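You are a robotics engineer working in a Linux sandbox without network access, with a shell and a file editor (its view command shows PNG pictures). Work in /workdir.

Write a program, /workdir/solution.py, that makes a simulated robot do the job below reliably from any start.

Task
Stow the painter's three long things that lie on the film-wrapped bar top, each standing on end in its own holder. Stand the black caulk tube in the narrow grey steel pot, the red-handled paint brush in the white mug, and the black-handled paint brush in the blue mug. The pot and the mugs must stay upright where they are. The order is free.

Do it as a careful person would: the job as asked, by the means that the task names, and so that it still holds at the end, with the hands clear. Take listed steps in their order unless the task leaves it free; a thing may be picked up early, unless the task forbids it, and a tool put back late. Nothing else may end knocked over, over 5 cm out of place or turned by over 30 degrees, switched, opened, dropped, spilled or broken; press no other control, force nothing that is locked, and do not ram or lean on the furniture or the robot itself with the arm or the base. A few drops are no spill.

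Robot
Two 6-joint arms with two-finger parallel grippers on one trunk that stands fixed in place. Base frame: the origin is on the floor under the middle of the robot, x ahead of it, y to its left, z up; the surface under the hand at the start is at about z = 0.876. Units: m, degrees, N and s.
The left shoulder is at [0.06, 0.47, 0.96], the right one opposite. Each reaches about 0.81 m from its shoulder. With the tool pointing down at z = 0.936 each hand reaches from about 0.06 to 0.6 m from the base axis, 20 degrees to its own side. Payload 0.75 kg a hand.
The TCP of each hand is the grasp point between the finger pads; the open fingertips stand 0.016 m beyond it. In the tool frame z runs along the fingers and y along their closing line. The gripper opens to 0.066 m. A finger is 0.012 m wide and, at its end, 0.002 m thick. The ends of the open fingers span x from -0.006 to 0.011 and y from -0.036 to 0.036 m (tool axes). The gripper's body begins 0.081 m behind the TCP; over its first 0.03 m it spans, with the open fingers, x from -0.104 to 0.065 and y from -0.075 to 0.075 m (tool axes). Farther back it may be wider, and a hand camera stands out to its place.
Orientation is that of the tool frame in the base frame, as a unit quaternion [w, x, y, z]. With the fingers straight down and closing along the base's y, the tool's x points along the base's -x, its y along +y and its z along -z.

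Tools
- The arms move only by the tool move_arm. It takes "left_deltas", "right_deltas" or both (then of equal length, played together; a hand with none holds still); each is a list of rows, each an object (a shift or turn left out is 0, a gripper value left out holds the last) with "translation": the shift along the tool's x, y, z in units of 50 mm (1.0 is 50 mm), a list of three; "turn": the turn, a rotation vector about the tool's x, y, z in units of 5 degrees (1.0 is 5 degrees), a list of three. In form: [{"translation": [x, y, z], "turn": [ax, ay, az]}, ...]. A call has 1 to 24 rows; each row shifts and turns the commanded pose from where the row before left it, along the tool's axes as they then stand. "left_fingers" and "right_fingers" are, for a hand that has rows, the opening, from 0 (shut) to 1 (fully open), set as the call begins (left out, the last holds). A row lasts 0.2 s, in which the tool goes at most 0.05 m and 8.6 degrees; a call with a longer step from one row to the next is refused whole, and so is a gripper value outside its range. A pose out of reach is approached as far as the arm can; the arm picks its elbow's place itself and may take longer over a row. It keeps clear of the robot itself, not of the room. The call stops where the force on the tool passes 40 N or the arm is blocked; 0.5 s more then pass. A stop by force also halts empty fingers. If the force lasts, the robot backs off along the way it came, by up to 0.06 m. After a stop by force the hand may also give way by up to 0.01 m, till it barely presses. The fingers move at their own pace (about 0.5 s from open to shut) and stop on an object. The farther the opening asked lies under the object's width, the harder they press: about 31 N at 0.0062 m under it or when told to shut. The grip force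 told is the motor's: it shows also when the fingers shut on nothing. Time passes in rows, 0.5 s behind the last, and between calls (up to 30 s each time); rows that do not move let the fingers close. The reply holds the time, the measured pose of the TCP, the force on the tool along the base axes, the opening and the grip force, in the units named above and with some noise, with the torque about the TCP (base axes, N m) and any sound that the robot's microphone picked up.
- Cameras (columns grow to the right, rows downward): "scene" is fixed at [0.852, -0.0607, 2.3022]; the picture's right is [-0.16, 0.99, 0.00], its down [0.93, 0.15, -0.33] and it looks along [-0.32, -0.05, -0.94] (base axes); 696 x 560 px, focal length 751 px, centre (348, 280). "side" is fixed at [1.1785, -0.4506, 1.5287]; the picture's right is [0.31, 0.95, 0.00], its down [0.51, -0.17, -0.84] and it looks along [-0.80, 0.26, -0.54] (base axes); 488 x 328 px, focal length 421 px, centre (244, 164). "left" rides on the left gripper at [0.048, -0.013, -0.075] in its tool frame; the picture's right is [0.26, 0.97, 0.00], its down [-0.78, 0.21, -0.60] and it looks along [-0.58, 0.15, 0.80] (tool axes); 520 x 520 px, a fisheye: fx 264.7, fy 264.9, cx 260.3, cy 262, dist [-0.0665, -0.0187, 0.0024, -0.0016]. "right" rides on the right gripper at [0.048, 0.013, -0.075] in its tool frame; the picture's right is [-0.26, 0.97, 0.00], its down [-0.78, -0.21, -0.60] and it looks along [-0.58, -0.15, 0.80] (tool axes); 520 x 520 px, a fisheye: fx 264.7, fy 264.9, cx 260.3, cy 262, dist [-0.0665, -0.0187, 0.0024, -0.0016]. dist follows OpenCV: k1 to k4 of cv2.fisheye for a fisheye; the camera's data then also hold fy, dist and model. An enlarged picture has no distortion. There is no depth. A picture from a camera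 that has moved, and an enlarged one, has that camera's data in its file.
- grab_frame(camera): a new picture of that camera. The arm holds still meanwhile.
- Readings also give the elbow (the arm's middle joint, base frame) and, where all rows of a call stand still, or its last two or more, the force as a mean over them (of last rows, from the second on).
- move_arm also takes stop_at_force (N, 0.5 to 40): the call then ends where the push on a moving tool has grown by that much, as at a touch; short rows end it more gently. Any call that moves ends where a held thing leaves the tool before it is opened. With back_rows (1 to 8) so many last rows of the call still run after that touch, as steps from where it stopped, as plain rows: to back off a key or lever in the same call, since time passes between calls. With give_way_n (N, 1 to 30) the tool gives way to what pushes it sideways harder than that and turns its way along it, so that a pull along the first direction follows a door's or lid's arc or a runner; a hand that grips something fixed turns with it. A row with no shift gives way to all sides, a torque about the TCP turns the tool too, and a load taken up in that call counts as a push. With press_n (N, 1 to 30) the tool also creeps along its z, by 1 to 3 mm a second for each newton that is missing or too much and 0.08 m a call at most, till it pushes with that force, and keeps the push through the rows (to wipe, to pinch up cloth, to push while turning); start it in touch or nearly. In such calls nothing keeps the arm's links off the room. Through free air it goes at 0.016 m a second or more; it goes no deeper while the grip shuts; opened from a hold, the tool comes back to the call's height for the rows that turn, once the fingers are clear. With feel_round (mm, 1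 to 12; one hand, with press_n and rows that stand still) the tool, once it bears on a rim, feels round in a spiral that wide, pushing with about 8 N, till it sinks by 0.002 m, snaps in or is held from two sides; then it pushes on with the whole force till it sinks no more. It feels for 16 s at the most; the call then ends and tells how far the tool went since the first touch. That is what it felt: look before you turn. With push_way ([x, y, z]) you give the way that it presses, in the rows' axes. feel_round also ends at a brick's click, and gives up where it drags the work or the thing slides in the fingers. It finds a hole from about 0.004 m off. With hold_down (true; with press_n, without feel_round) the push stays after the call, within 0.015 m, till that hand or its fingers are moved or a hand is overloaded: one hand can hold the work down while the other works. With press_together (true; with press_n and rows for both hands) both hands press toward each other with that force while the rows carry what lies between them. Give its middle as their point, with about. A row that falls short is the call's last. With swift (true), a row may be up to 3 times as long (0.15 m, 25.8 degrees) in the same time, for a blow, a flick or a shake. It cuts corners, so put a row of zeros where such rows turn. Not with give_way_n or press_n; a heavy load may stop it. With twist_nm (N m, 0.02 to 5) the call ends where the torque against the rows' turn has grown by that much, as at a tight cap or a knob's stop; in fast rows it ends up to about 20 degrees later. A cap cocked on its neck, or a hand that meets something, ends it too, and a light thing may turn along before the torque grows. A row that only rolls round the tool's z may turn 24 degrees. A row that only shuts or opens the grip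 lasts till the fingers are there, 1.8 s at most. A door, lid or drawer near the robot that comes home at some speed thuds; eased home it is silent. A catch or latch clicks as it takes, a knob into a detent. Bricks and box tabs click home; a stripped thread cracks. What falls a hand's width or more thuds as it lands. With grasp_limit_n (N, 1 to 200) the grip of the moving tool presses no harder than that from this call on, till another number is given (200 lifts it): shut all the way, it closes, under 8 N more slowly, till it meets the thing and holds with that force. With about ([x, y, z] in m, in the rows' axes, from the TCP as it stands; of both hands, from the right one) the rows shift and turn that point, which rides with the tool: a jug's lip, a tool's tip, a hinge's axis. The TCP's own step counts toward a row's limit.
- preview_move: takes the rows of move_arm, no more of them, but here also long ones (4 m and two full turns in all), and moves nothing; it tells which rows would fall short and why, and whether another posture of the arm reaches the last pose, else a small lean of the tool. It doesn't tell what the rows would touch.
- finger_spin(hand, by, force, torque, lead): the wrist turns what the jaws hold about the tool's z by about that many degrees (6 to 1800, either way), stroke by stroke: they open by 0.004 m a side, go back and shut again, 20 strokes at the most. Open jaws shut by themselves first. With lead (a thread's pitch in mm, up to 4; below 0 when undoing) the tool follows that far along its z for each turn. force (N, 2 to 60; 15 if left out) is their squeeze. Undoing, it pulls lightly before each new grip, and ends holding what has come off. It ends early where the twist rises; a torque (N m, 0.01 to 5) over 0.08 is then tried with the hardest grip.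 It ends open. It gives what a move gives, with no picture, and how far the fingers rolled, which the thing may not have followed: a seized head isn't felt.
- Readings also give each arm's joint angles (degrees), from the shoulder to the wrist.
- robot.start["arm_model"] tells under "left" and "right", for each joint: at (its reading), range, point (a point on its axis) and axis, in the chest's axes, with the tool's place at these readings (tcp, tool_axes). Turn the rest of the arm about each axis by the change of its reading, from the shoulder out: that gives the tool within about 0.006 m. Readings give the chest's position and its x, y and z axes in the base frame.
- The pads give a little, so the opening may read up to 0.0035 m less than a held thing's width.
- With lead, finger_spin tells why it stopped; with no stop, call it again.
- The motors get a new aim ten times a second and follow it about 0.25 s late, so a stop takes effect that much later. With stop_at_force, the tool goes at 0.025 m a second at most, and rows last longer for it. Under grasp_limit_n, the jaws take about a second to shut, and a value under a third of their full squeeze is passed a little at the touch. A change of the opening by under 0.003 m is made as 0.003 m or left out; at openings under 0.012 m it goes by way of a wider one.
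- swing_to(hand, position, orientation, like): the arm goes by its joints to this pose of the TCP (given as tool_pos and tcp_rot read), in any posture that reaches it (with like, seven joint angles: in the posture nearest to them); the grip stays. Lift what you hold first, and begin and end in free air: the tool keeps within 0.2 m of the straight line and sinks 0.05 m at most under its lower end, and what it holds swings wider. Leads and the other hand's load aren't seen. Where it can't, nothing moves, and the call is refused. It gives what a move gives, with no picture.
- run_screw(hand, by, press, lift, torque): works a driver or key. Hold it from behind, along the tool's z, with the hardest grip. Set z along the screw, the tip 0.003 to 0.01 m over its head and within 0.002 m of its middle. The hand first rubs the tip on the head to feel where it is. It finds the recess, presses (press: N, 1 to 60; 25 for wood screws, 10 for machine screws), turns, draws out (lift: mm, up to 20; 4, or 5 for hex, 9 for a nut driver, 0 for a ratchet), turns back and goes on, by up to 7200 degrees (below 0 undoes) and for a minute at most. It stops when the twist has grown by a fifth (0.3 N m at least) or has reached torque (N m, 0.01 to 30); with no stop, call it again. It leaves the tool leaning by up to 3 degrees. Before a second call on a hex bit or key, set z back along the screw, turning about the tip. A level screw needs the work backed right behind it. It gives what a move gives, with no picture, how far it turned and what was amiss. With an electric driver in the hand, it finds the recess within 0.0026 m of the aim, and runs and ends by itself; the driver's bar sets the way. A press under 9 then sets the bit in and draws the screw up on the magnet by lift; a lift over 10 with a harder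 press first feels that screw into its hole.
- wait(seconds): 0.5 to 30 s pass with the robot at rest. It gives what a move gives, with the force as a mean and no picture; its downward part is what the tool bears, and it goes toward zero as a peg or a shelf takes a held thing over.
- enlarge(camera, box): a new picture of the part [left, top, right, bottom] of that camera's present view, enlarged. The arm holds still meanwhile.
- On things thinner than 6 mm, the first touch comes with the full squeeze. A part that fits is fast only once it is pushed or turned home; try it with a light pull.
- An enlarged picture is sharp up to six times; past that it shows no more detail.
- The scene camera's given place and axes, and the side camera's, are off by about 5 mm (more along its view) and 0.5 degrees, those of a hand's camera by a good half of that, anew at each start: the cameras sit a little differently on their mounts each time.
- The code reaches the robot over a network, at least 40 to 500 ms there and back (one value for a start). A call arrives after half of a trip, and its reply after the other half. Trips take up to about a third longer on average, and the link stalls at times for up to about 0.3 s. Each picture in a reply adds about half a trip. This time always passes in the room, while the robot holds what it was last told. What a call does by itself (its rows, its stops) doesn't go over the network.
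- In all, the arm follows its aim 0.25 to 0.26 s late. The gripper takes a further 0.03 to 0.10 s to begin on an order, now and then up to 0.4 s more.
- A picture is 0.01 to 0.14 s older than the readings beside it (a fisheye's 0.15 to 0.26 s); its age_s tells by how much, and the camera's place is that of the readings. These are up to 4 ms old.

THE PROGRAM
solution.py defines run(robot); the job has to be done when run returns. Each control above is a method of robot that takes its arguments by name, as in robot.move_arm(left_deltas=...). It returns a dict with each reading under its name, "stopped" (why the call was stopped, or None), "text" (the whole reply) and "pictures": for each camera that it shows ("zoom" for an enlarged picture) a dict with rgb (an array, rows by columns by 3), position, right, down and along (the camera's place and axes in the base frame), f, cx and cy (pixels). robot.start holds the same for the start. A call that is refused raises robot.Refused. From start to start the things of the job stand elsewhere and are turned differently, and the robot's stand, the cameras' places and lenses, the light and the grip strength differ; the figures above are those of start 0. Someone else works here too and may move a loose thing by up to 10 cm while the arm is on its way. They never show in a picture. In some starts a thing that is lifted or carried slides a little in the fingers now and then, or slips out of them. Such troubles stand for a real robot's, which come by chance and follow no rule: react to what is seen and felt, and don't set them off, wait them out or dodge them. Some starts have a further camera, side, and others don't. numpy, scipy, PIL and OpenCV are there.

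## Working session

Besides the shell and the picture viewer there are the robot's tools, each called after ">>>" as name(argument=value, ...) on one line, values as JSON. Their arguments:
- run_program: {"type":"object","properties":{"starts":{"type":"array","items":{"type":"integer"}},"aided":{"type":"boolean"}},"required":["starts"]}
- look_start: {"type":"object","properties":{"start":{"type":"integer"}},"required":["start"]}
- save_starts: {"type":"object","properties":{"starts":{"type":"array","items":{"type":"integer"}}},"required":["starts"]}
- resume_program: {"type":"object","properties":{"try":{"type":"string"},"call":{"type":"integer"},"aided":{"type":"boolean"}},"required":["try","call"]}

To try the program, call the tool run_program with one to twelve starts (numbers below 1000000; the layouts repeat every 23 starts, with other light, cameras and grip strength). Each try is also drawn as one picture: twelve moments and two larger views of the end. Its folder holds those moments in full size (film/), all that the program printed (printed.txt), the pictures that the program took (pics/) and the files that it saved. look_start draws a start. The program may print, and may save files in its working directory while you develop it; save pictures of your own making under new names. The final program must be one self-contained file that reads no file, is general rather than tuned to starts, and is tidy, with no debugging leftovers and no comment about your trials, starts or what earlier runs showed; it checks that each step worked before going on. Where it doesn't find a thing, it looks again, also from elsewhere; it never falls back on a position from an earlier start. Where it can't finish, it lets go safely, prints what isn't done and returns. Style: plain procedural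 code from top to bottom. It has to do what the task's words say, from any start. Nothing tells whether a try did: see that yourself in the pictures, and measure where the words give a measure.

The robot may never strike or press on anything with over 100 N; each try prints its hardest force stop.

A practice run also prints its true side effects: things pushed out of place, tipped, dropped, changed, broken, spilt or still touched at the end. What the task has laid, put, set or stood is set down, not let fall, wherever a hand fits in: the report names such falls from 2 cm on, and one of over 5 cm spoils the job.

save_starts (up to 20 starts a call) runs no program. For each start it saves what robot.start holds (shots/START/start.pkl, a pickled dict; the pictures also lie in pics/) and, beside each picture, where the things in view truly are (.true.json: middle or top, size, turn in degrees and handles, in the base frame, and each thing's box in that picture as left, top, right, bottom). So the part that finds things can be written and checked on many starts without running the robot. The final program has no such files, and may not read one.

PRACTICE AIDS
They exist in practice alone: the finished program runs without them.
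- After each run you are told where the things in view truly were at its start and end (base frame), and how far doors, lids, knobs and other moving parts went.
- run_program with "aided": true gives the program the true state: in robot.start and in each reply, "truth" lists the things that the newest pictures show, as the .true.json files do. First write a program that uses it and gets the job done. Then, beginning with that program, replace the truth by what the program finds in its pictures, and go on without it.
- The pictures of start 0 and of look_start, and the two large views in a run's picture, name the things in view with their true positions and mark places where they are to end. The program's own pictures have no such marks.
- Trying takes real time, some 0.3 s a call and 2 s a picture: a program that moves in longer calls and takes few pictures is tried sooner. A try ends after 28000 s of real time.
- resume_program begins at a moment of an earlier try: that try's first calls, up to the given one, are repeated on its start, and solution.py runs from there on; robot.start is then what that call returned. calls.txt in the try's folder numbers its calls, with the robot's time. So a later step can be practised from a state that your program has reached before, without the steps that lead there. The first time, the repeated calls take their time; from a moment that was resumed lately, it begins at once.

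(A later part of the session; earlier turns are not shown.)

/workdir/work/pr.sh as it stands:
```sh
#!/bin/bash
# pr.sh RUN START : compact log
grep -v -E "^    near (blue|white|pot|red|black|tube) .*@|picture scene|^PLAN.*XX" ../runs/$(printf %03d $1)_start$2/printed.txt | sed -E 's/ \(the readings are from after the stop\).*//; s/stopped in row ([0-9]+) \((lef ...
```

View /workdir/runs/020_start112/film.png

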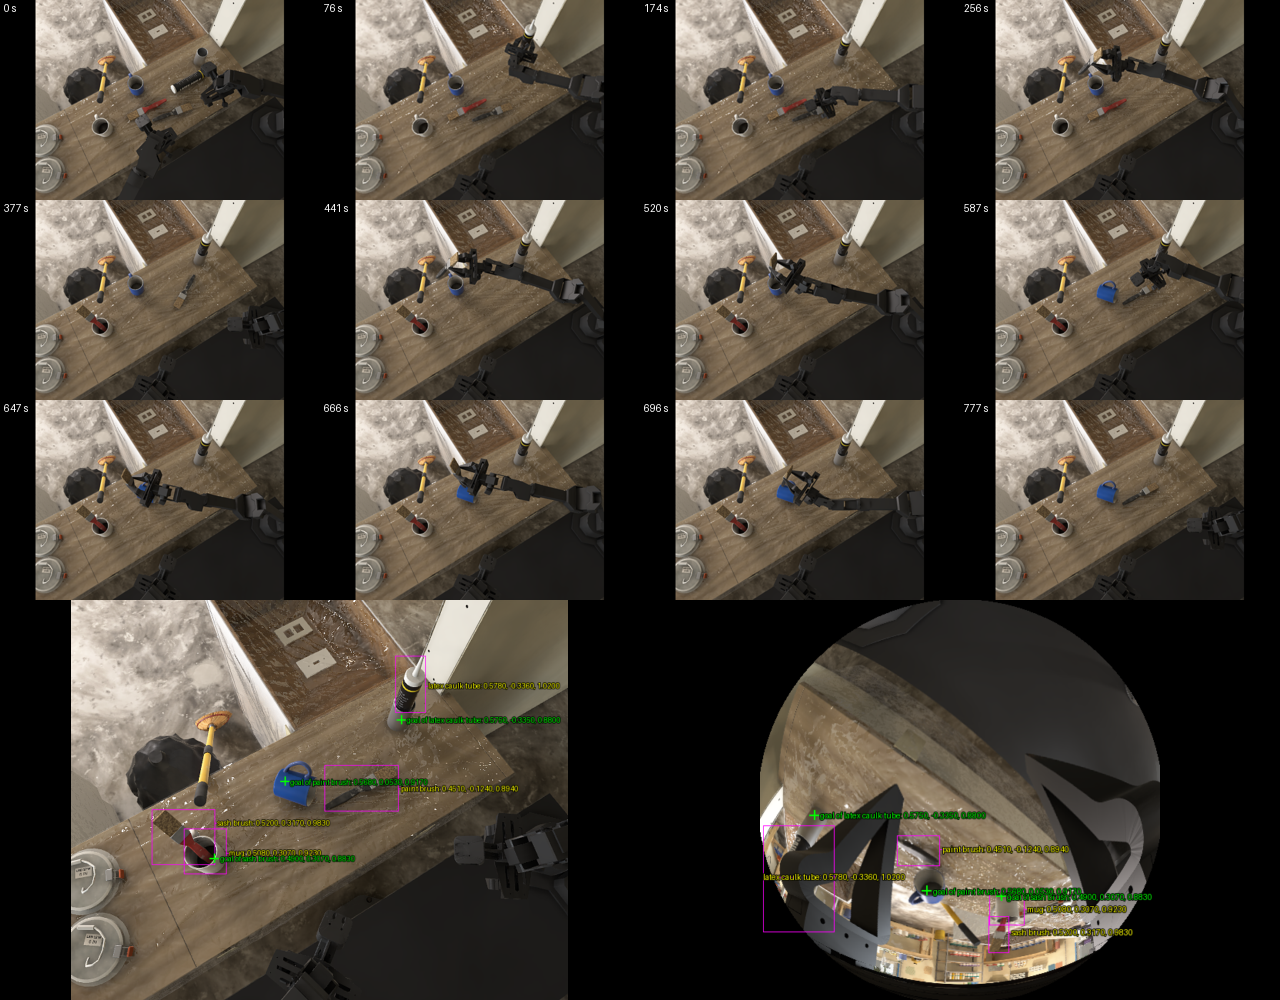

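```bash
cd /workdir/work; ./pr.sh 20 112 | sed -n 120,330p
```

```text
    EASE z 903.2 Fz 2
  #188 t281 right rows 4 {'right_fingers': 1} pos [437.3,-131.6,903.6] F [3.,1.,1.] w 0.0659  
    bar tube 0.23 [252.,506.,903.] ax[-0.003,1.,-0.006]
    bar black 0.74 [437.,-123.,892.] ax[-0.483,0.872,0.075]
PLAN red cost 0.52 left tilt 15
  #195 picture left
    near red 0.84 [480.,108.,892.] ax[0.12,0.992,0.028]
  #197 picture left
    near red 0.84 [478.,106.,890.] ax[0.129,0.991,0.018]
  #199 picture left
    near red 0.79 [476.,106.,890.] ax[0.135,0.991,0.018]
    offset [-2.,-5.,0.]
    CREEP short 6.0 Fz 17 z 899.7
    EASE z 899.8 Fz 7
  #208 t316 left rows 4 {'left_fingers': 0} pos [478.,108.8,900.] F [1.,0.,8.] w 0.0371  
  #215 picture left
    held red True 0.83/0.83 tcp in thing [9.2,0.5,154.8] tilt 16.5 side 1.3 foot [484.3,314.4,1024.] ax [0.158,0.013,0.987]
  #217 picture left
    near white 0.93 [491.,316.,985.] ax[-0.017,-0.073,0.997]
    near white 0.71 [491.,315.,983.] ax[-0.022,-0.077,0.997]
    CREEP short -1.0 Fz 6 z 1155.4
  #221 picture left
    in_place (0.129, 0.2) True n 18 median 0.17 mm
    SIGHT 0.69 holder [491.,312.,984.] ax[-0.022,-0.077,0.997] moved [0.7,-1.5,-0.8] foot in holder [-10.2,-0.5,113.1] ax [0.193,0.037,0.981]
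    CREEP short -0.5 Fz 6 z 1106.9
  #226 picture left
    in_place (0.129, 0.2) True n 18 median 0.21 mm
    SIGHT 0.69 holder [490.,307.,982.] ax[-0.021,-0.075,0.997] moved [-0.2,-1.,-1.6] foot in holder [-8.2,0.3,65.9] ax [0.185,0.037,0.982]
    CREEP short 10.4 Fz 19 z 1043.6
    EASE z 1044.0 Fz 0
  #242 t361 left rows 4 {'left_fingers': 1} pos [497.1,299.4,1042.3] F [3.,-1.,4.] w 0.0659  
  #244 picture left
    near white 0.70 [491.,300.,987.] ax[-0.047,-0.064,0.997]
    STAND red thing 0.87 foot [-25.6,-7.4,7.4] lean 33
    bar tube 0.27 [575.,-346.,903.] ax[0.672,-0.739,-0.059]
    bar red 0.51 [581.,348.,892.] ax[0.927,0.374,-0.007]
PLAN black cost 3.80 right tilt 15
  #250 picture right
    near black 0.70 [435.,-128.,898.] ax[-0.509,0.858,0.073]
  #253 picture right
    near black 0.69 [435.,-128.,898.] ax[-0.506,0.859,0.071]
  #257 picture right
    near black 0.67 [435.,-129.,898.] ax[-0.506,0.86,0.068]
    offset [-1.6,-6.5,0.]
    CREEP short 2.6 Fz 14 z 903.9
    EASE z 904.0 Fz 3
  #266 t407 right rows 4 {'right_fingers': 0} pos [433.,-127.5,903.7] F [-5.,-6.,5.] w 0.0371  
  #272 picture right
    held black True 0.26/0.26 tcp in thing [-3.6,-0.2,152.4] tilt -2.1 side 1.2 foot [579.2,17.6,1022.9] ax [0.059,0.077,0.995]
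Setback: the black-handled brush moved in the fingers.
  #275 picture right
    held black False 0.06/0.17 tcp in thing [-3.6,-0.2,152.4] tilt -2.1 side 1.2 foot [579.2,17.6,1022.9] ax [0.059,0.077,0.995]
Setback: the black-handled brush is not seen where the fingers should hold it.
  #278 picture right
    held black False 0.03/0.19 tcp in thing [-3.6,-0.2,152.4] tilt -2.1 side 1.2 foot [608.2,68.5,1019.4] ax [-0.093,-0.165,0.982]
Setback: the black-handled brush is not seen where the fingers should hold it.
  #281 picture right
    held black False 0.03/0.20 tcp in thing [-3.6,-0.2,152.4] tilt -2.1 side 1.2 foot [606.3,70.,1024.3] ax [-0.089,-0.166,0.982]
Setback: the black-handled brush is not seen where the fingers should hold it.
  #284 picture right
    held black True 0.22/0.22 tcp in thing [10.,0.3,155.7] tilt 35.4 side -0.9 foot [661.,152.5,1074.6] ax [-0.404,-0.633,0.661]
Setback: the black-handled brush moved in the fingers.
Setback: the right hand does not reach the blue mug.
    CREEP short 30.0 Fz 19 z 906.0
    EASE z 906.3 Fz 2
  #298 t469 right rows 4 {'right_fingers': 1} pos [452.,-166.1,906.3] F [-4.,-2.,-2.] w 0.0659  
    bar tube 0.15 [685.,73.,903.] ax[0.992,-0.021,-0.126]
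    bar red 0.51 [581.,346.,892.] ax[0.929,0.371,0.007]
    bar black 0.72 [457.,-153.,891.] ax[0.12,-0.991,-0.064]
PLAN black cost 3.53 right tilt 15
  #306 picture right
    near black 0.67 [455.,-150.,896.] ax[0.113,-0.992,-0.057]
  #309 picture right
    near black 0.65 [455.,-151.,896.] ax[0.112,-0.992,-0.06]
  #311 picture right
    near black 0.61 [455.,-152.,896.] ax[0.112,-0.992,-0.063]
    offset [-1.7,-5.1,0.]
    CREEP short 4.3 Fz 16 z 904.3
    EASE z 904.4 Fz 7
  #319 t504 right rows 4 {'right_fingers': 0} pos [454.3,-154.3,904.4] F [-8.,-5.,4.] w 0.0371  
  #326 picture right
    held black True 0.22/0.22 tcp in thing [-1.,-1.6,141.7] tilt -11.1 side 1.4 foot [542.7,31.9,1039.9] ax [0.231,0.095,0.968]
Setback: the black-handled brush moved in the fingers.
Setback: the right hand does not reach the blue mug.
Setback: the right hand does not reach the blue mug.
Setback: the right hand does not reach the blue mug.
Setback: the right hand does not reach the blue mug.
Setback: the right hand does not reach the blue mug.
    CREEP short 25.6 Fz 18 z 901.6
    EASE z 901.8 Fz -1
  #339 t541 right rows 4 {'right_fingers': 1} pos [454.,-153.1,902.2] F [1.,-0.,-0.] w 0.0659  
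    bar tube 0.29 [576.,-346.,903.] ax[0.675,-0.734,-0.075]
    bar red 0.51 [581.,347.,892.] ax[0.927,0.375,0.009]
    near blue 0.26 [559.,39.,974.] ax[0.,-0.001,1.]
    bar blue 0.41 [542.,21.,975.] ax[0.002,-0.026,1.]
    bar black 0.67 [456.,-158.,891.] ax[0.035,-0.999,-0.041]
  #343 picture side
    bar blue 0.39 [544.,33.,975.] ax[0.02,-0.001,1.]
  #346 picture left
    bar blue 0.21 [548.,20.,975.] ax[-0.005,-0.014,1.]
  #351 picture left
    bar blue 0.59 [513.,86.,974.] ax[0.004,0.002,1.]
PLAN black cost 1.89 right tilt 5
    near blue 0.40 [529.,47.,976.] ax[0.004,0.015,1.]
    bar blue 0.42 [542.,21.,975.] ax[0.002,-0.027,1.]
  #355 picture right
    near black 0.65 [453.,-155.,896.] ax[0.034,-0.998,-0.054]
  #357 picture right
    near black 0.65 [453.,-156.,896.] ax[0.032,-0.998,-0.055]
  #359 picture right
    near black 0.63 [453.,-157.,895.] ax[0.031,-0.998,-0.062]
    offset [-1.9,-4.8,0.]
    CREEP short 3.6 Fz 17 z 903.0
    EASE z 903.0 Fz 9
  #366 t602 right rows 4 {'right_fingers': 0} pos [453.4,-156.8,902.8] F [9.,6.,12.] w 0.0371  
    bar blue 0.42 [542.,22.,975.] ax[0.002,-0.027,1.]
  #373 picture right
    held black True 0.67/0.67 tcp in thing [6.7,-0.,147.8] tilt 3.5 side 0.4 foot [502.8,74.2,1031.1] ax [0.093,0.179,0.979]
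    bar blue 0.23 [690.,181.,974.] ax[-0.003,0.002,1.]
  #375 picture right
    near blue 0.24 [534.,24.,962.] ax[0.12,0.051,0.992]
  #376 t623 right rows 4 {} pos [534.1,84.9,1167.3] F [-9.,-5.,-1.] w 0.0371  ['right hand out of reach, approached as far as the arm can: row 3 (row 3: the arm is stretc
  #377 t624 right rows 2 {} pos [536.1,82.9,1167.2] F [-8.,-5.,-0.] w 0.0371  ['right hand out of reach, approached as far as the arm can: row 1 (row 1: the arm is stretc
  #378 t624 right rows 2 {} pos [537.1,81.8,1168.6] F [-1.,1.,1.] w 0.0371  ['right hand out of reach, approached as far as the arm can: row 1 (row 1: the arm is stretche
  #379 t626 right rows 2 {} pos [538.3,80.4,1168.] F [-5.,-2.,1.] w 0.0371  ['right hand out of reach, approached as far as the arm can: row 1 (row 1: the arm is stretche
  #380 picture right
    near blue 0.25 [534.,19.,967.] ax[-0.059,-0.019,0.998]
  #381 t627 right rows 4 {} pos [540.7,78.5,1168.1] F [-1.,0.,2.] w 0.0371  ['right hand out of reach, approached as far as the arm can: row 1 (row 1: the arm is stretche
  #382 t628 right rows 4 {} pos [542.6,76.8,1168.1] F [-2.,-0.,2.] w 0.0371  ['right hand out of reach, approached as far as the arm can: row 1 (row 1: the arm is stretch
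  #383 picture right
    near blue 0.22 [546.,34.,959.] ax[-0.001,0.004,1.]
    bar blue 0.22 [537.,18.,975.] ax[0.,0.,1.]
Setback: the blue mug is not where it was.
    bar blue 0.34 [560.,40.,974.] ax[-0.001,-0.006,1.]
  #388 picture right
    held black True 0.42/0.42 tcp in thing [7.,-0.,147.7] tilt 3.2 side 0.3 foot [504.7,76.5,1019.] ax [0.161,0.129,0.978]
    bar blue 0.22 [583.,575.,974.] ax[0.005,0.005,1.]
  #390 picture right
    near blue 0.39 [541.,35.,980.] ax[-0.094,0.151,0.984]
  #393 picture right
    near blue 0.22 [547.,24.,989.] ax[-0.096,0.056,0.994]
Setback: the blue mug is not seen clearly.
    bar blue 0.42 [529.,50.,974.] ax[0.001,0.008,1.]
  #398 picture right
    held black True 0.49/0.49 tcp in thing [7.2,-0.1,149.4] tilt 4.1 side 0.2 foot [507.2,82.7,1019.5] ax [0.132,0.118,0.984]
    bar blue 0.22 [690.,172.,974.] ax[0.001,0.001,1.]
  #400 picture right
    near blue 0.36 [540.,36.,982.] ax[-0.093,0.151,0.984]
  #403 picture right
    near blue 0.21 [547.,24.,992.] ax[-0.087,0.065,0.994]
Setback: the blue mug is not seen clearly.
    bar blue 0.39 [528.,50.,974.] ax[0.002,0.009,1.]
  #408 picture right
    held black True 0.42/0.42 tcp in thing [7.6,-0.2,154.4] tilt 5.3 side 0.1 foot [507.9,81.9,1019.5] ax [0.124,0.105,0.987]
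    bar blue 0.22 [583.,575.,974.] ax[0.005,0.005,1.]
  #410 picture right
    near blue 0.35 [540.,35.,981.] ax[-0.095,0.151,0.984]
  #413 picture right
    near blue 0.21 [525.,30.,1001.] ax[-0.032,-0.119,0.992]
  #415 picture right
    near blue 0.27 [530.,17.,966.] ax[-0.06,0.052,0.997]
    bar blue 0.22 [530.,15.,973.] ax[-0.003,0.001,1.]
Setback: the blue mug is not where it was.
    bar blue 0.38 [531.,48.,974.] ax[-0.005,0.006,1.]
  #419 picture right
    held black True 0.34/0.34 tcp in thing [7.8,-0.2,154.1] tilt 5.3 side 0.2 foot [518.8,92.4,1020.4] ax [-0.163,-0.093,0.982]
    bar blue 0.22 [583.,575.,974.] ax[0.004,0.005,1.]
  #421 picture right
    near blue 0.38 [533.,32.,974.] ax[0.043,0.16,0.986]
  #424 picture right
    near blue 0.25 [551.,14.,976.] ax[-0.004,-0.043,0.999]
Setback: the blue mug is not seen clearly.
    bar blue 0.43 [531.,48.,974.] ax[0.,0.007,1.]
  #429 picture right
    held black True 0.35/0.35 tcp in thing [7.7,-0.,154.3] tilt 5.3 side 0.2 foot [519.2,91.4,1020.7] ax [-0.167,-0.094,0.981]
    bar blue 0.22 [583.,575.,974.] ax[0.005,0.005,1.]
  #431 picture right
    near blue 0.41 [529.,29.,979.] ax[-0.057,0.071,0.996]
  #434 picture right
    near blue 0.19 [541.,27.,953.] ax[0.167,0.02,0.986]
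Setback: the blue mug is not seen clearly.
    CREEP short 26.9 Fz 19 z 902.9
    EASE z 902.9 Fz 2
  #445 t733 right rows 4 {'right_fingers': 1} pos [451.3,-163.4,902.8] F [3.,2.,2.] w 0.0659  
    bar tube 0.26 [576.,-346.,903.] ax[0.661,-0.748,-0.063]
    bar red 0.51 [580.,347.,892.] ax[0.933,0.36,0.005]
    bar blue 0.41 [541.,21.,975.] ax[0.001,-0.028,1.]
    bar black 0.68 [453.,-156.,891.] ax[0.022,-0.998,-0.067]
  #450 picture side
    bar blue 0.39 [542.,31.,975.] ax[0.011,-0.006,1.]
  #453 picture left
    bar blue 0.21 [548.,20.,975.] ax[-0.005,-0.015,1.]
  #458 picture left
    bar blue 0.55 [513.,87.,974.] ax[0.003,0.001,1.]
Done: the caulk tube in the steel pot.
NOT done: the black-handled brush in the blue mug.
Done: the red-handled brush in the white mug.
END latex caulk tube [0.578, -0.336, 1.02] tilt 0 [0.88, 1.16]
END sash brush [0.52, 0.317, 0.983] tilt 59 [0.883, 1.083]
END paint brush [0.451, -0.124, 0.894] tilt 1 [0.883, 0.904]
END mug [0.508, 0.307, 0.923] tilt 0 [0.876, 0.971]
```

```bash
cd /workdir/work; sed -n 1,420p main.py
```

```text
"""Stand the caulk tube and the two paint brushes on end in their holders.

The scene camera finds things and holders. A thing is gripped across its middle with the hand's
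camera on the side of its upper end, so that, once it is upright, that camera looks down along
it into the holder. Gripping and inserting are steered by that camera.

Poses are 4 x 4 matrices. A thing's own frame has its origin at the end it will stand on, z along
its length, y across its width and x through its thickness. Lengths are in metres.
"""
import itertools
from types import SimpleNamespace

import cv2
import numpy as np
from scipy.spatial.transform import Rotation

EX, EY, EZ = np.eye(3)
CIRCLE = np.array([[np.cos(a), np.sin(a), 0] for a in np.radians(np.arange(0, 360, 22.5))])
inv = np.linalg.inv

# ---------------------------------------------------------------- the job

TOP = 0.876
KINDS = ('blue', 'white', 'pot', 'tube', 'red', 'black')
HOME = {'tube': 'pot', 'black': 'blue', 'red': 'white'}
NAME = {'tube': 'caulk tube', 'black': 'black-handled brush', 'red': 'red-handled brush',
        'pot': 'steel pot', 'blue': 'blue mug', 'white': 'white mug'}
LENGTH = {'tube': 0.280, 'black': 0.222, 'red': 0.222, 'pot': 0.100, 'blue': 0.095, 'white': 0.095, 'broom': 0.45}
RADIUS = {'tube': 0.0235, 'black': 0.019, 'red': 0.019, 'pot': 0.030, 'blue': 0.039, 'white': 0.039, 'broom': 0.014}
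BORE = {'pot': 0.0273, 'blue': 0.0355, 'white': 0.0355}
FLOOR = {'pot': 0.004, 'blue': 0.007, 'white': 0.007}
# Where along a thing the fingers go (the tube's point of balance, a brush's ferrule), and how far beyond
# the TCP its axis then lies.
GRIP_AT = {'tube': 0.118, 'black': 0.149, 'red': 0.149}
GRIP_DEPTH = {'tube': 0.001, 'black': 0.012, 'red': 0.012}
# The point on its axis by which a thing is placed: grip point, rim, or lower end of the broom's grip.
KEY = {**GRIP_AT, **{holder: LENGTH[holder] for holder in BORE}, 'broom': 0.1}
# The middle of the tube's yellow ring, and the end of its barrel.
RING, SHOULDER = 0.183, 0.215
# Each body as cylinders along its z axis: from, to, radius, offset along x.
BRUSH = ((0, 0.125, 0.012, 0), (0.125, 0.222, 0.02, 0))
MUG = ((0, 0.095, 0.039, 0), (0.015, 0.085, 0.024, 0.052))
BODY = {'tube': ((0, SHOULDER, 0.024, 0), (SHOULDER, 0.28, 0.007, 0)), 'black': BRUSH, 'red': BRUSH,
        'pot': ((0, 0.1, 0.03, 0),), 'blue': MUG, 'white': MUG, 'broom': ((-0.01, 0.5, 0.025, 0),)}
# A brush handle's corners: place along it, half width, half thickness.
HANDLE = np.array([[0, 0.0065, 0.005], [0.061, 0.0115, 0.0065], [0.109, 0.0083, 0.0065], [0.135, 0.018, 0.007]])

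# ---------------------------------------------------------------- the robot

SIDE = {'left': -1, 'right': 1}
UPPER_ARM, FOREARM, WRIST, ELBOW_OFFSET = 0.3059, 0.300, 0.1997, np.radians(11.31)
# Joint ranges used; the wrist stays bent one way, clear of its singular straight posture.
LOW = np.radians([-100, -50, 18, -173, 14, -173])
HIGH = np.radians([100, 69, 165, 173, 125, 173])
# Balls (x, y, z, radius in the tool frame) that cover half of the open hand.
HALF_HAND = np.array([[0.002, 0.036, 0.008, 0.008], [0.004, 0.042, -0.02, 0.014], [0.008, 0.047, -0.052, 0.024],
                      [0, 0.055, -0.093, 0.03], [0, 0.02, -0.093, 0.033], [0.053, 0.013, -0.083, 0.013]])
HAND = np.vstack([HALF_HAND, HALF_HAND * [1, -1, 1, 1],
                  [[-0.078, 0, -0.107, 0.034], [0, 0, -0.14, 0.035], [0, 0, -0.2, 0.042]]])
# Corners of a finger (y from its pad) and of the rail, which hide part of the hand camera's view.
FINGER = np.array([[-0.004, 0, 0.017], [0.008, 0, 0.017], [0.008, 0.004, 0.017], [-0.016, 0, -0.075],
                   [0.024, 0, -0.055], [0.032, 0.015, -0.05], [0.032, 0.025, -0.055], [-0.016, 0.03, -0.075]])
RAIL = np.array(list(itertools.product((-0.03, 0.01), (-0.08, 0.08), (-0.074, -0.085))))

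# Tilts of the grip (degrees), height of the first look at a thing, height of its foot over the rim
# before it goes in, and how far the hand draws back after letting go.
TILTS, LOOK, HOVER, BACK_OFF = (-5, 5, 15, 25), 0.11, 0.04, 0.11
# On the way in: the foot's height over the rim at each look, and how closely it keeps to the middle till then.
STAGES = {'tube': ((0.03, 0.002), (0.012, 0.0012), (-0.015, 0.0012), (-0.05, 0.002)),
          'black': ((0.02, 0.004), (-0.03, 0.004)), 'red': ((0.02, 0.004), (-0.03, 0.004))}
# The upward force that is more than the joints' friction accounts for.
TOUCH = 12
STILL = {'translation': [0, 0, 0]}


class Setback(Exception):
    """A step did not work out."""


# ---------------------------------------------------------------- poses

def unit(v):
    return v / np.maximum(np.linalg.norm(v, axis=-1, keepdims=True), 1e-12)


def frame(axes=np.eye(3), origin=(0, 0, 0)):
    T = np.zeros(np.broadcast_shapes(np.shape(axes)[:-2], np.shape(origin)[:-1]) + (4, 4))
    T[..., :3, :3], T[..., :3, 3], T[..., 3, 3] = axes, origin, 1
    return T


def shift(vector):
    return frame(origin=vector)


def turn(vector, about=np.zeros(3)):
    R = Rotation.from_rotvec(vector).as_matrix()
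    return frame(R, about - R @ about)


def place(T, points):
    return points @ T[:3, :3].T + T[:3, 3]


def spin(axis, angles):
    """Rotation matrices about one axis, for an array of angles."""
    K, angles = np.cross(np.eye(3), axis), np.asarray(angles)[..., None, None]
    return np.eye(3) + np.sin(angles) * K + (1 - np.cos(angles)) * (K @ K)


def difference(a, b):
    """The shift and the rotation vector from pose a to pose b, in the axes of a."""
    step = inv(a) @ b
    return step[:3, 3], Rotation.from_matrix(step[:3, :3]).as_rotvec()


def turn_between(a, b):
    """The rotation vector that takes direction a to direction b."""
    axis = np.cross(a, b)
    return unit(axis) * np.arctan2(np.linalg.norm(axis), a @ b)


def key_point(kind, pose):
    return place(pose, KEY[kind] * EZ)


def level(kind, standing):
    """The height of the key point of a thing that stands or lies on the crumpled film."""
    return TOP + (0.003 + KEY[kind] if standing else 0.027 if kind == 'tube' else 0.016)


def posed(kind, point, axis, face=EZ):
    """The pose with the key point at point, z along axis and x toward face."""
    y = unit(np.cross(axis, face))
    return frame(np.stack([np.cross(y, axis), y, axis], -1), point - KEY[kind] * axis)


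def upright(pose):
    return pose[2, 2] > 0.5


def facing(kind, pose, face):
    """The same thing with x toward face; one that lies is taken to lie level."""
    return posed(kind, key_point(kind, pose), unit(pose[:3, 2] * [1, 1, upright(pose)]), face)


def heading(angle):
    return np.array([np.cos(angle), np.sin(angle), 0])


# ---------------------------------------------------------------- seeing

# The colour step expected across an edge, as weights on (brightness, redness, blueness).
DARK, PALE, GREY, RED = (-1.6, -1.0, 1.8), (1.0, -1.0, 2.6), (0, -2.0, 4.5), (0, 2.2, 0)
BRIGHTER, DARKER, YELLOWER, LESS_YELLOW = (2.2, 0, 0), (-2.2, 0, 0), (0.6, 0, -1.2), (-0.6, 0, 1.2)
DULL, YELLOW, SHEEN, ANY = (-1.0, -1.5, 3.0), (1.5, 0, -1.2), (7, 0, 0), (0, 0, 0)
# Lowest and highest (brightness, redness, blueness) of a colour, and the stretches of each thing that have it.
COLOUR = {'dark': ((0, -1, -0.25), (0.85, 0.2, 0.3)), 'pale': ((0.75, -1, -0.19), (2, 0.15, 0.2)),
          'red': ((0, 0.3, -2), (2, 2, 0)), 'yellow': ((0.5, -1, -2), (2, 0.35, -0.36)),
          'brown': ((0.5, 0, -0.6), (1.7, 0.35, -0.2)), 'blue': ((0, -2, 0.17), (2, 0.1, 3)),
          'grey': ((0, -1, -0.19), (1.3, 0.15, 0.2)), 'lit': ((0.6, -1, -2), (2, 0.35, -0.05)),
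          'steel': ((0.25, -1, -0.32), (2, 0.15, 0.2)), 'tan': ((0.15, 0.08, -0.6), (1.7, 0.35, -0.2)),
          'dim': ((0, -2, -2), (0.62, 2, 2))}
STRETCHES = {'tube': ((0.02, 0.17, 'dark'), (0.181, 0.185, 'yellow'), (0.203, 0.213, 'pale')),
             'black': ((0.02, 0.12, 'grey'), (0.14, 0.16, 'pale'), (0.175, 0.215, 'brown')),
             'red': ((0.02, 0.12, 'red'), (0.14, 0.16, 'pale'), (0.175, 0.215, 'brown')),
             'broom': ((0.01, 0.09, 'grey'), (0.11, 0.25, 'lit'))}
# What becomes of a brush's colours once it is upright and turned from the light.
SHADED = {'pale': 'steel', 'brown': 'tan'}
# The likeness from which on a thing counts as found.
SURE = 0.52
# How far from a rough or a close guess edges are sought, round by round.
COARSE, FINE = (0.012, 0.008, 0.005, 0.003, 0.002), (0.003, 0.002, 0.001)


def project(view, points):
    d = points - view['position']
    x, y, z = d @ view['right'], d @ view['down'], d @ view['along']
    if 'dist' in view:
        r = np.maximum(np.hypot(x, y), 1e-9)
        angle = np.minimum(np.arctan2(r, z), 1.4)
        scale = angle * np.polyval(np.append(view['dist'][::-1], 1), angle ** 2) / r
    else:
        scale = 1 / np.maximum(z, 0.005)
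    return np.stack([view['cx'] - 0.5 + view['f'] * x * scale,
                     view['cy'] - 0.5 + view.get('fy', view['f']) * y * scale], -1)


def sample(image, pixels):
    pixels = pixels.astype(np.float32)
    return cv2.remap(image, pixels[..., 0], pixels[..., 1], cv2.INTER_LINEAR)


def prepare(picture):
    """Add colour features (brightness relative to the wood) and a map of the usable pixels."""
    rgb = cv2.GaussianBlur(picture['rgb'].astype(np.float32), (0, 0), 0.7)
    light = rgb.mean(-1)
    red = (rgb[..., 0] - rgb[..., 1]) / (light + 15)
    blue = (rgb[..., 2] - (rgb[..., 0] + rgb[..., 1]) / 2) / (light + 15)
    wood = (blue < -0.15) & (blue > -0.5)
    usual = np.median(light[wood]) if wood.mean() > 0.02 else 120
    clear = np.ones(light.shape, np.float32)
    if 'dist' in picture:
        v, u = np.indices(light.shape)
        clear[np.hypot(u - picture['cx'], v - picture['cy']) > 0.48 * len(light)] = 0
    features = np.dstack([np.minimum(light / usual, 1.8), red, blue]).astype(np.float32)
    return dict(picture, features=features, clear=clear)


def hiding(view, corners, margin=2):
    """The view without the part that a convex body with these corners covers."""
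    clear, middle, t = view['clear'].copy(), corners.mean(0), np.linspace(0, 1, 7)[:, None]
    pairs = np.array(list(itertools.combinations(corners, 2)))
    a, b = pairs[:, :1], pairs[:, 1:]
    fans = np.concatenate([middle + t * (a - middle), a + t * (b - a), b + t * (middle - b)], 1)
    covered = np.zeros(clear.shape, np.uint8)
    for fan in np.rint(np.clip(project(view, fans), -9000, 9000)).astype(np.int32):
        cv2.fillPoly(covered, [fan], 1)
    clear[cv2.dilate(covered, np.ones((2 * margin + 1,) * 2, np.uint8)) > 0] = 0
    return dict(view, clear=clear)


def hiding_thing(view, kind, pose):
    """The view without the part that this thing covers."""
    if kind in ('red', 'black'):
        parts = [(0, 0.125, 0.007, 0.012), (0.125, LENGTH[kind], 0.008, 0.019)]
    else:
        parts = [(0, SHOULDER if kind == 'tube' else LENGTH[kind], RADIUS[kind], RADIUS[kind])]
    for z0, z1, half_x, half_y in parts:
        corners = np.vstack([CIRCLE * [half_x, half_y, 0] + z * EZ for z in (z0, z1)])
        view = hiding(view, place(pose, corners))
    return view


def straight(a, b, outward, step, count):
    t = (np.arange(count)[:, None] + 0.5) / count
    return [(np.array(a) * (1 - t) + np.array(b) * t, unit(np.subtract(b, a)), outward, step)]


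def flanks(eye, z0, z1, r0, r1, step, count):
    """The two outlines of a cone about the z axis."""
    half = np.arccos(min((r0 + r1) / 2 / max(np.hypot(*eye[:2]), 1e-6), 1))
    sides = [heading(np.arctan2(eye[1], eye[0]) + a) for a in (-half, half)]
    return [straight(r0 * n + z0 * EZ, r1 * n + z1 * EZ, n, step, count)[0] for n in sides]


def arc(eye, z, r, near, outward, step, count):
    """The near or far part of a circle about the z axis; outward is (radial, axial)."""
    half = np.arccos(min(r / max(np.hypot(*eye[:2]), 1e-6), 1))
    spread = np.linspace(-0.85, 0.85, count)
    angles = np.arctan2(eye[1], eye[0]) + (spread * half if near else np.pi + spread * (np.pi - half))
    n = np.array([heading(a) for a in angles])
    return [(r * n + z * EZ, np.cross(EZ, n), outward[0] * n + outward[1] * EZ, step)]


def end_on(kind, eye):
    """Whether this is the tube, seen so steeply from its nozzle's end that only its pale shoulder stands out."""
    return kind == 'tube' and eye[2] - SHOULDER > 2 * np.hypot(*eye[:2])


def on_floor(kind, eye, points):
    """Which of these points on a holder's floor are seen through its mouth, by an eye near enough to tell."""
    crossing = points + (eye - points) * (LENGTH[kind] - FLOOR[kind]) / (eye[2] - FLOOR[kind])
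    return (np.hypot(*crossing[:, :2].T) < BORE[kind] - 0.003) & (eye[2] < 0.45)


def outline(kind, eye, standing):
    """A thing's edges seen from eye, in its own frame: points, tangents, outward ways, colour steps."""
    r, length = RADIUS[kind], LENGTH[kind]
    if kind in BORE:
        wall, bore = PALE if kind == 'white' else GREY, BORE[kind]
        # From right above, the outer wall is hidden, and a mug's rounded lip shows no inner edge.
        beside = np.hypot(*eye[:2]) > r + 0.012
        parts = arc(eye, length, r, False, (1, 1), wall, 16 if beside or kind == 'pot' else 28)
        if beside or kind == 'pot':
            parts += arc(eye, length, bore, beside, (-1, 0), BRIGHTER, 16)
        if beside:
            parts += arc(eye, 0.002, r, True, (1, -1), wall, 8) + flanks(eye, 0.01, length, r, r, wall, 6)
        if kind == 'pot':
            parts += arc(eye, length, bore, False, (-1, 0), BRIGHTER, 12)
        floor, step = (bore, SHEEN) if kind == 'pot' else (bore - 0.002, DARKER)
        points, tangents, outward, _ = arc(eye, FLOOR[kind], floor, False, (1, 0), step, 16)[0]
        seen = on_floor(kind, eye, points)
        parts += [(points[seen], tangents[seen], outward[seen], step)]
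    elif end_on(kind, eye):
        parts = arc(eye, SHOULDER, r, False, (1, 1), PALE, 18) + arc(eye, 0.2008, r, True, (1, -1), PALE, 12)
    elif kind == 'tube':
        parts = flanks(eye, 0.012, 0.176, r, r, DARK, 14) + flanks(eye, 0.225, 0.277, 0.0068, 0.0032, PALE, 3)
        parts += arc(eye, 0.001, r, eye[2] > 0, (1, -1), PALE, 9)
        for z, step in ((0.0098, BRIGHTER), (0.1797, LESS_YELLOW), (0.1862, YELLOWER), (0.2008, DARKER)):
            parts += arc(eye, z, r, True, (0, 1), step, 7)
    elif kind == 'broom':
        parts = flanks(eye, 0.005, 0.095, r, r, DULL, 10) + flanks(eye, 0.11, 0.25, 0.0115, 0.0115, YELLOW, 8)
        parts += arc(eye, 0, r, eye[2] > 0, (1, -1), DULL, 5) + arc(eye, 0.1, r, True, (0, 1), DARKER, 5)
    else:
        # An upright brush is seen against the room, and its steel shows no colour of its own.
        handle, face, parts = RED if kind == 'red' else DULL, np.sign(eye[0]), []
        for side in (-1, 1):
            x = -face if side * eye[1] > 0.015 else face
            corners = [(x * (thick - 0.001), side * wide, z) for z, wide, thick in HANDLE]
            for a, b, count in zip(corners, corners[1:], (6, 5, 3)):
                parts += straight(a, b, side * EY, handle, count)
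            parts += straight((x * 0.007, side * 0.0187, 0.138), (x * 0.007, side * 0.0187, 0.164), side * EY,
                              ANY if standing else PALE, 5)
            if standing:
                parts += straight((x * 0.006, side * 0.018, 0.168), (x * 0.005, side * 0.019, 0.22), side * EY, ANY, 7)
        x = -face if eye[2] < 0 else face
        parts += straight((x * 0.004, -0.005, 0), (x * 0.004, 0.005, 0), -EZ, handle, 3)
        parts += straight((face * 0.008, -0.016, 0.166), (face * 0.008, 0.016, 0.166), EZ, GREY, 5)
        parts += straight((face * 0.0075, -0.015, 0.135), (face * 0.0075, 0.015, 0.135), EZ,
                          RED if kind == 'red' else DARKER, 5)
        if standing:
            x = -face if eye[2] > length else face
            parts += straight((x * 0.005, -0.017, length), (x * 0.005, 0.017, length), EZ, ANY, 7)
    return [np.vstack([np.broadcast_to(part[i], part[0].shape) for part in parts]) for i in range(4)]


def drawn(view, kind, pose, mapping):
    """The outline through a mapping to a plane: own points, mapped points, their normals, colour steps."""
    points, tangents, outward, steps = outline(kind, place(inv(pose), view['position']), upright(pose))
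    at, ahead, aside = (mapping(place(pose, points + 1e-4 * d)) for d in (0, tangents, outward))
    normals = unit((ahead - at)[:, ::-1] * [1, -1])
    return points, at, normals * np.sign(((aside - at) * normals).sum(-1, keepdims=True)), steps


def trace(view, kind, pose, span):
    """For each usable outline point, the best edge in the picture within span across it."""
    points, at, normals, steps = drawn(view, kind, pose, lambda X: project(view, X))
    scale = view['f'] / np.linalg.norm(place(pose, points) - view['position'], axis=-1)
    pitch = np.maximum(span * scale, 2.0) / 10
    t = np.arange(-10, 11)
    line = at[:, None] + (pitch[:, None] * t)[..., None] * normals[:, None]
    gap = (np.maximum(1.5, 2 * pitch)[:, None] * normals)[:, None]
    change = sample(view['features'], line - gap) - sample(view['features'], line + gap)
    contrast = np.where(steps.any(-1)[:, None], (change * steps[:, None]).sum(-1), np.abs(change) @ (1.5, 1.5, 2))
    usable = sample(view['clear'], line - gap) * sample(view['clear'], line + gap) > 0.99
    contrast = np.maximum(contrast, 0) * usable
    best = (np.tanh(contrast) * np.exp(-0.5 * (t / 9) ** 2)).argmax(1)
    peak = contrast * (np.abs(t - t[best, None]) <= np.maximum(3, 2 / pitch)[:, None])
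    mass = np.maximum(peak - 0.6 * peak.max(1, keepdims=True), 0) + 1e-9
    offset = (mass * t).sum(1) / mass.sum(1) * pitch
    return {'points': points, 'found': at + offset[:, None] * normals, 'normals': normals, 'scale': scale,
            'offset': offset, 'usable': usable[:, 10], 'strength': np.minimum(peak.max(1), 1) * usable[:, 10]}


def has_colour(view, points, colour):
    """For rows of points: 1 where the picture has this colour, 0 where it has not, NaN where it is hidden."""
    pixels = project(view, points)
    values, (low, high) = sample(view['features'], pixels), COLOUR[colour]
    return np.where(sample(view['clear'], pixels) > 0.99, ((values > low) & (values < high)).all(-1), np.nan)


def colour_share(view, points, colour):
    """The share of the visible points that have this colour, or None if none is visible."""
    hits = has_colour(view, points[None], colour) if len(points) else np.nan
    return np.nanmean(hits) if np.isfinite(hits).any() else None


def likeness(view, kind, pose):
    """From 0 to 1: how well the picture's edges and colours agree with this thing at this pose."""
    edge = trace(view, kind, pose, 0.002)
    hits = edge['strength'] * np.exp(-0.5 * (edge['offset'] / np.hypot(1.2, 0.0008 * edge['scale'])) ** 2)
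    score = hits.sum() / max(edge['usable'].sum(), 0.4 * len(hits))
    eye = place(inv(pose), view['position'])
    if kind in BORE:
        score *= np.exp(-(np.hypot(*pose[:2, 2]) / 0.48) ** 2)
        if kind == 'pot':
            grey = colour_share(view, place(pose, 0.016 * CIRCLE + LENGTH[kind] * EZ), 'grey')
            return score * (1 if grey is None else 0.6 + 0.4 * min(grey / 0.7, 1))
        shell = np.array([r * heading(a) + z * EZ for r, z in ((0.039, 0.03), (0.039, 0.07), (0.055, 0.08))
                          for a in np.radians(np.arange(0, 360, 6))])
        bluish = (colour_share(view, place(pose, shell), 'blue') or 0) > 0.015
        floor = np.vstack([0.015 * CIRCLE, 0.028 * CIRCLE]) + FLOOR[kind] * EZ
        dim = colour_share(view, place(pose, floor[on_floor(kind, eye, floor)]), 'dim')
        return score * (1 if bluish == (kind == 'blue') else 0.6) * (1 if dim is None else 0.6 + 0.4 * dim)
    if end_on(kind, eye):
        return score ** 2 * (colour_share(view, place(pose, 0.016 * CIRCLE + SHOULDER * EZ), 'pale') or 0)
    face = np.sign(eye[0]) * 0.007 * EX if kind in ('red', 'black') else RADIUS[kind] * unit(eye * [1, 1, 0])
    for z0, z1, colour in STRETCHES[kind]:
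        points = np.array([face + z * EZ + aside * np.cross(EZ, unit(face))
                           for z in np.linspace(z0, z1, 8) for aside in (-0.004, 0, 0.004)])
        colour = SHADED.get(colour, colour) if kind != 'tube' and upright(pose) else colour
        # At a grazing angle a glossy surface shows the room instead of its own colour.
        share = colour_share(view, place(pose, points[unit(eye - points) @ unit(face) > 0.35]), colour)
        score *= 0.85 if share is None else 0.5 + 0.5 * min(share / 0.7, 1)
    if kind == 'black':
        score *= 1 - (colour_share(view, place(pose, np.outer(np.linspace(0.02, 0.12, 10), EZ)), 'red') or 0)
    return score


def fit(views, kind, guess, freedom, spans):
    """Pull a pose onto the pictures' edges. freedom: how far it may shift and turn along its own axes."""
    def moved(x):
        x = x * freedom
        return guess @ shift(x[:3]) @ turn(x[3:], KEY[kind] * EZ)

    def misfit(x):
        pose = moved(x)
        at = np.vstack([project(view, place(pose, edge['points'])) for view, edge in zip(views, edges)])
        return ((at - found) * normals).sum(-1) / np.hypot(1.0, span * scale / 4)

    x = np.zeros(6)
    for span in spans:
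        edges = [trace(view, kind, moved(x), span) for view in views]
        found, normals, scale, strength = (np.concatenate([edge[key] for edge in edges])
                                           for key in ('found', 'normals', 'scale', 'strength'))
        for _ in range(3):
            r = misfit(x)
            J = np.stack([(misfit(x + 1e-3 * e) - r) / 1e-3 for e in np.eye(6)], -1)
            weight = strength ** 2 / (1 + r * r)
            x = x - np.linalg.solve(J.T * weight @ J + np.eye(6), J.T @ (weight * r) + x)
    return np.mean([likeness(view, kind, moved(x)) for view in views]), moved(x)


def slide(view, kind, centre, half, poses, count, cell=0.004):
    """Slide the poses over a level window about centre. Returns the best places as (score, pose)."""
    n, pad, eye = np.ceil(np.array(half) / cell).astype(int), int(0.2 / cell), view['position']
    gx, gy = np.meshgrid(*[np.arange(-k - pad, k + pad + 1) * cell for k in n], indexing='ij')
    pixels = project(view, centre + np.stack([gx, gy, 0 * gx], -1))
    blur = 0.35 * cell * view['f'] / np.linalg.norm(centre - eye)
```

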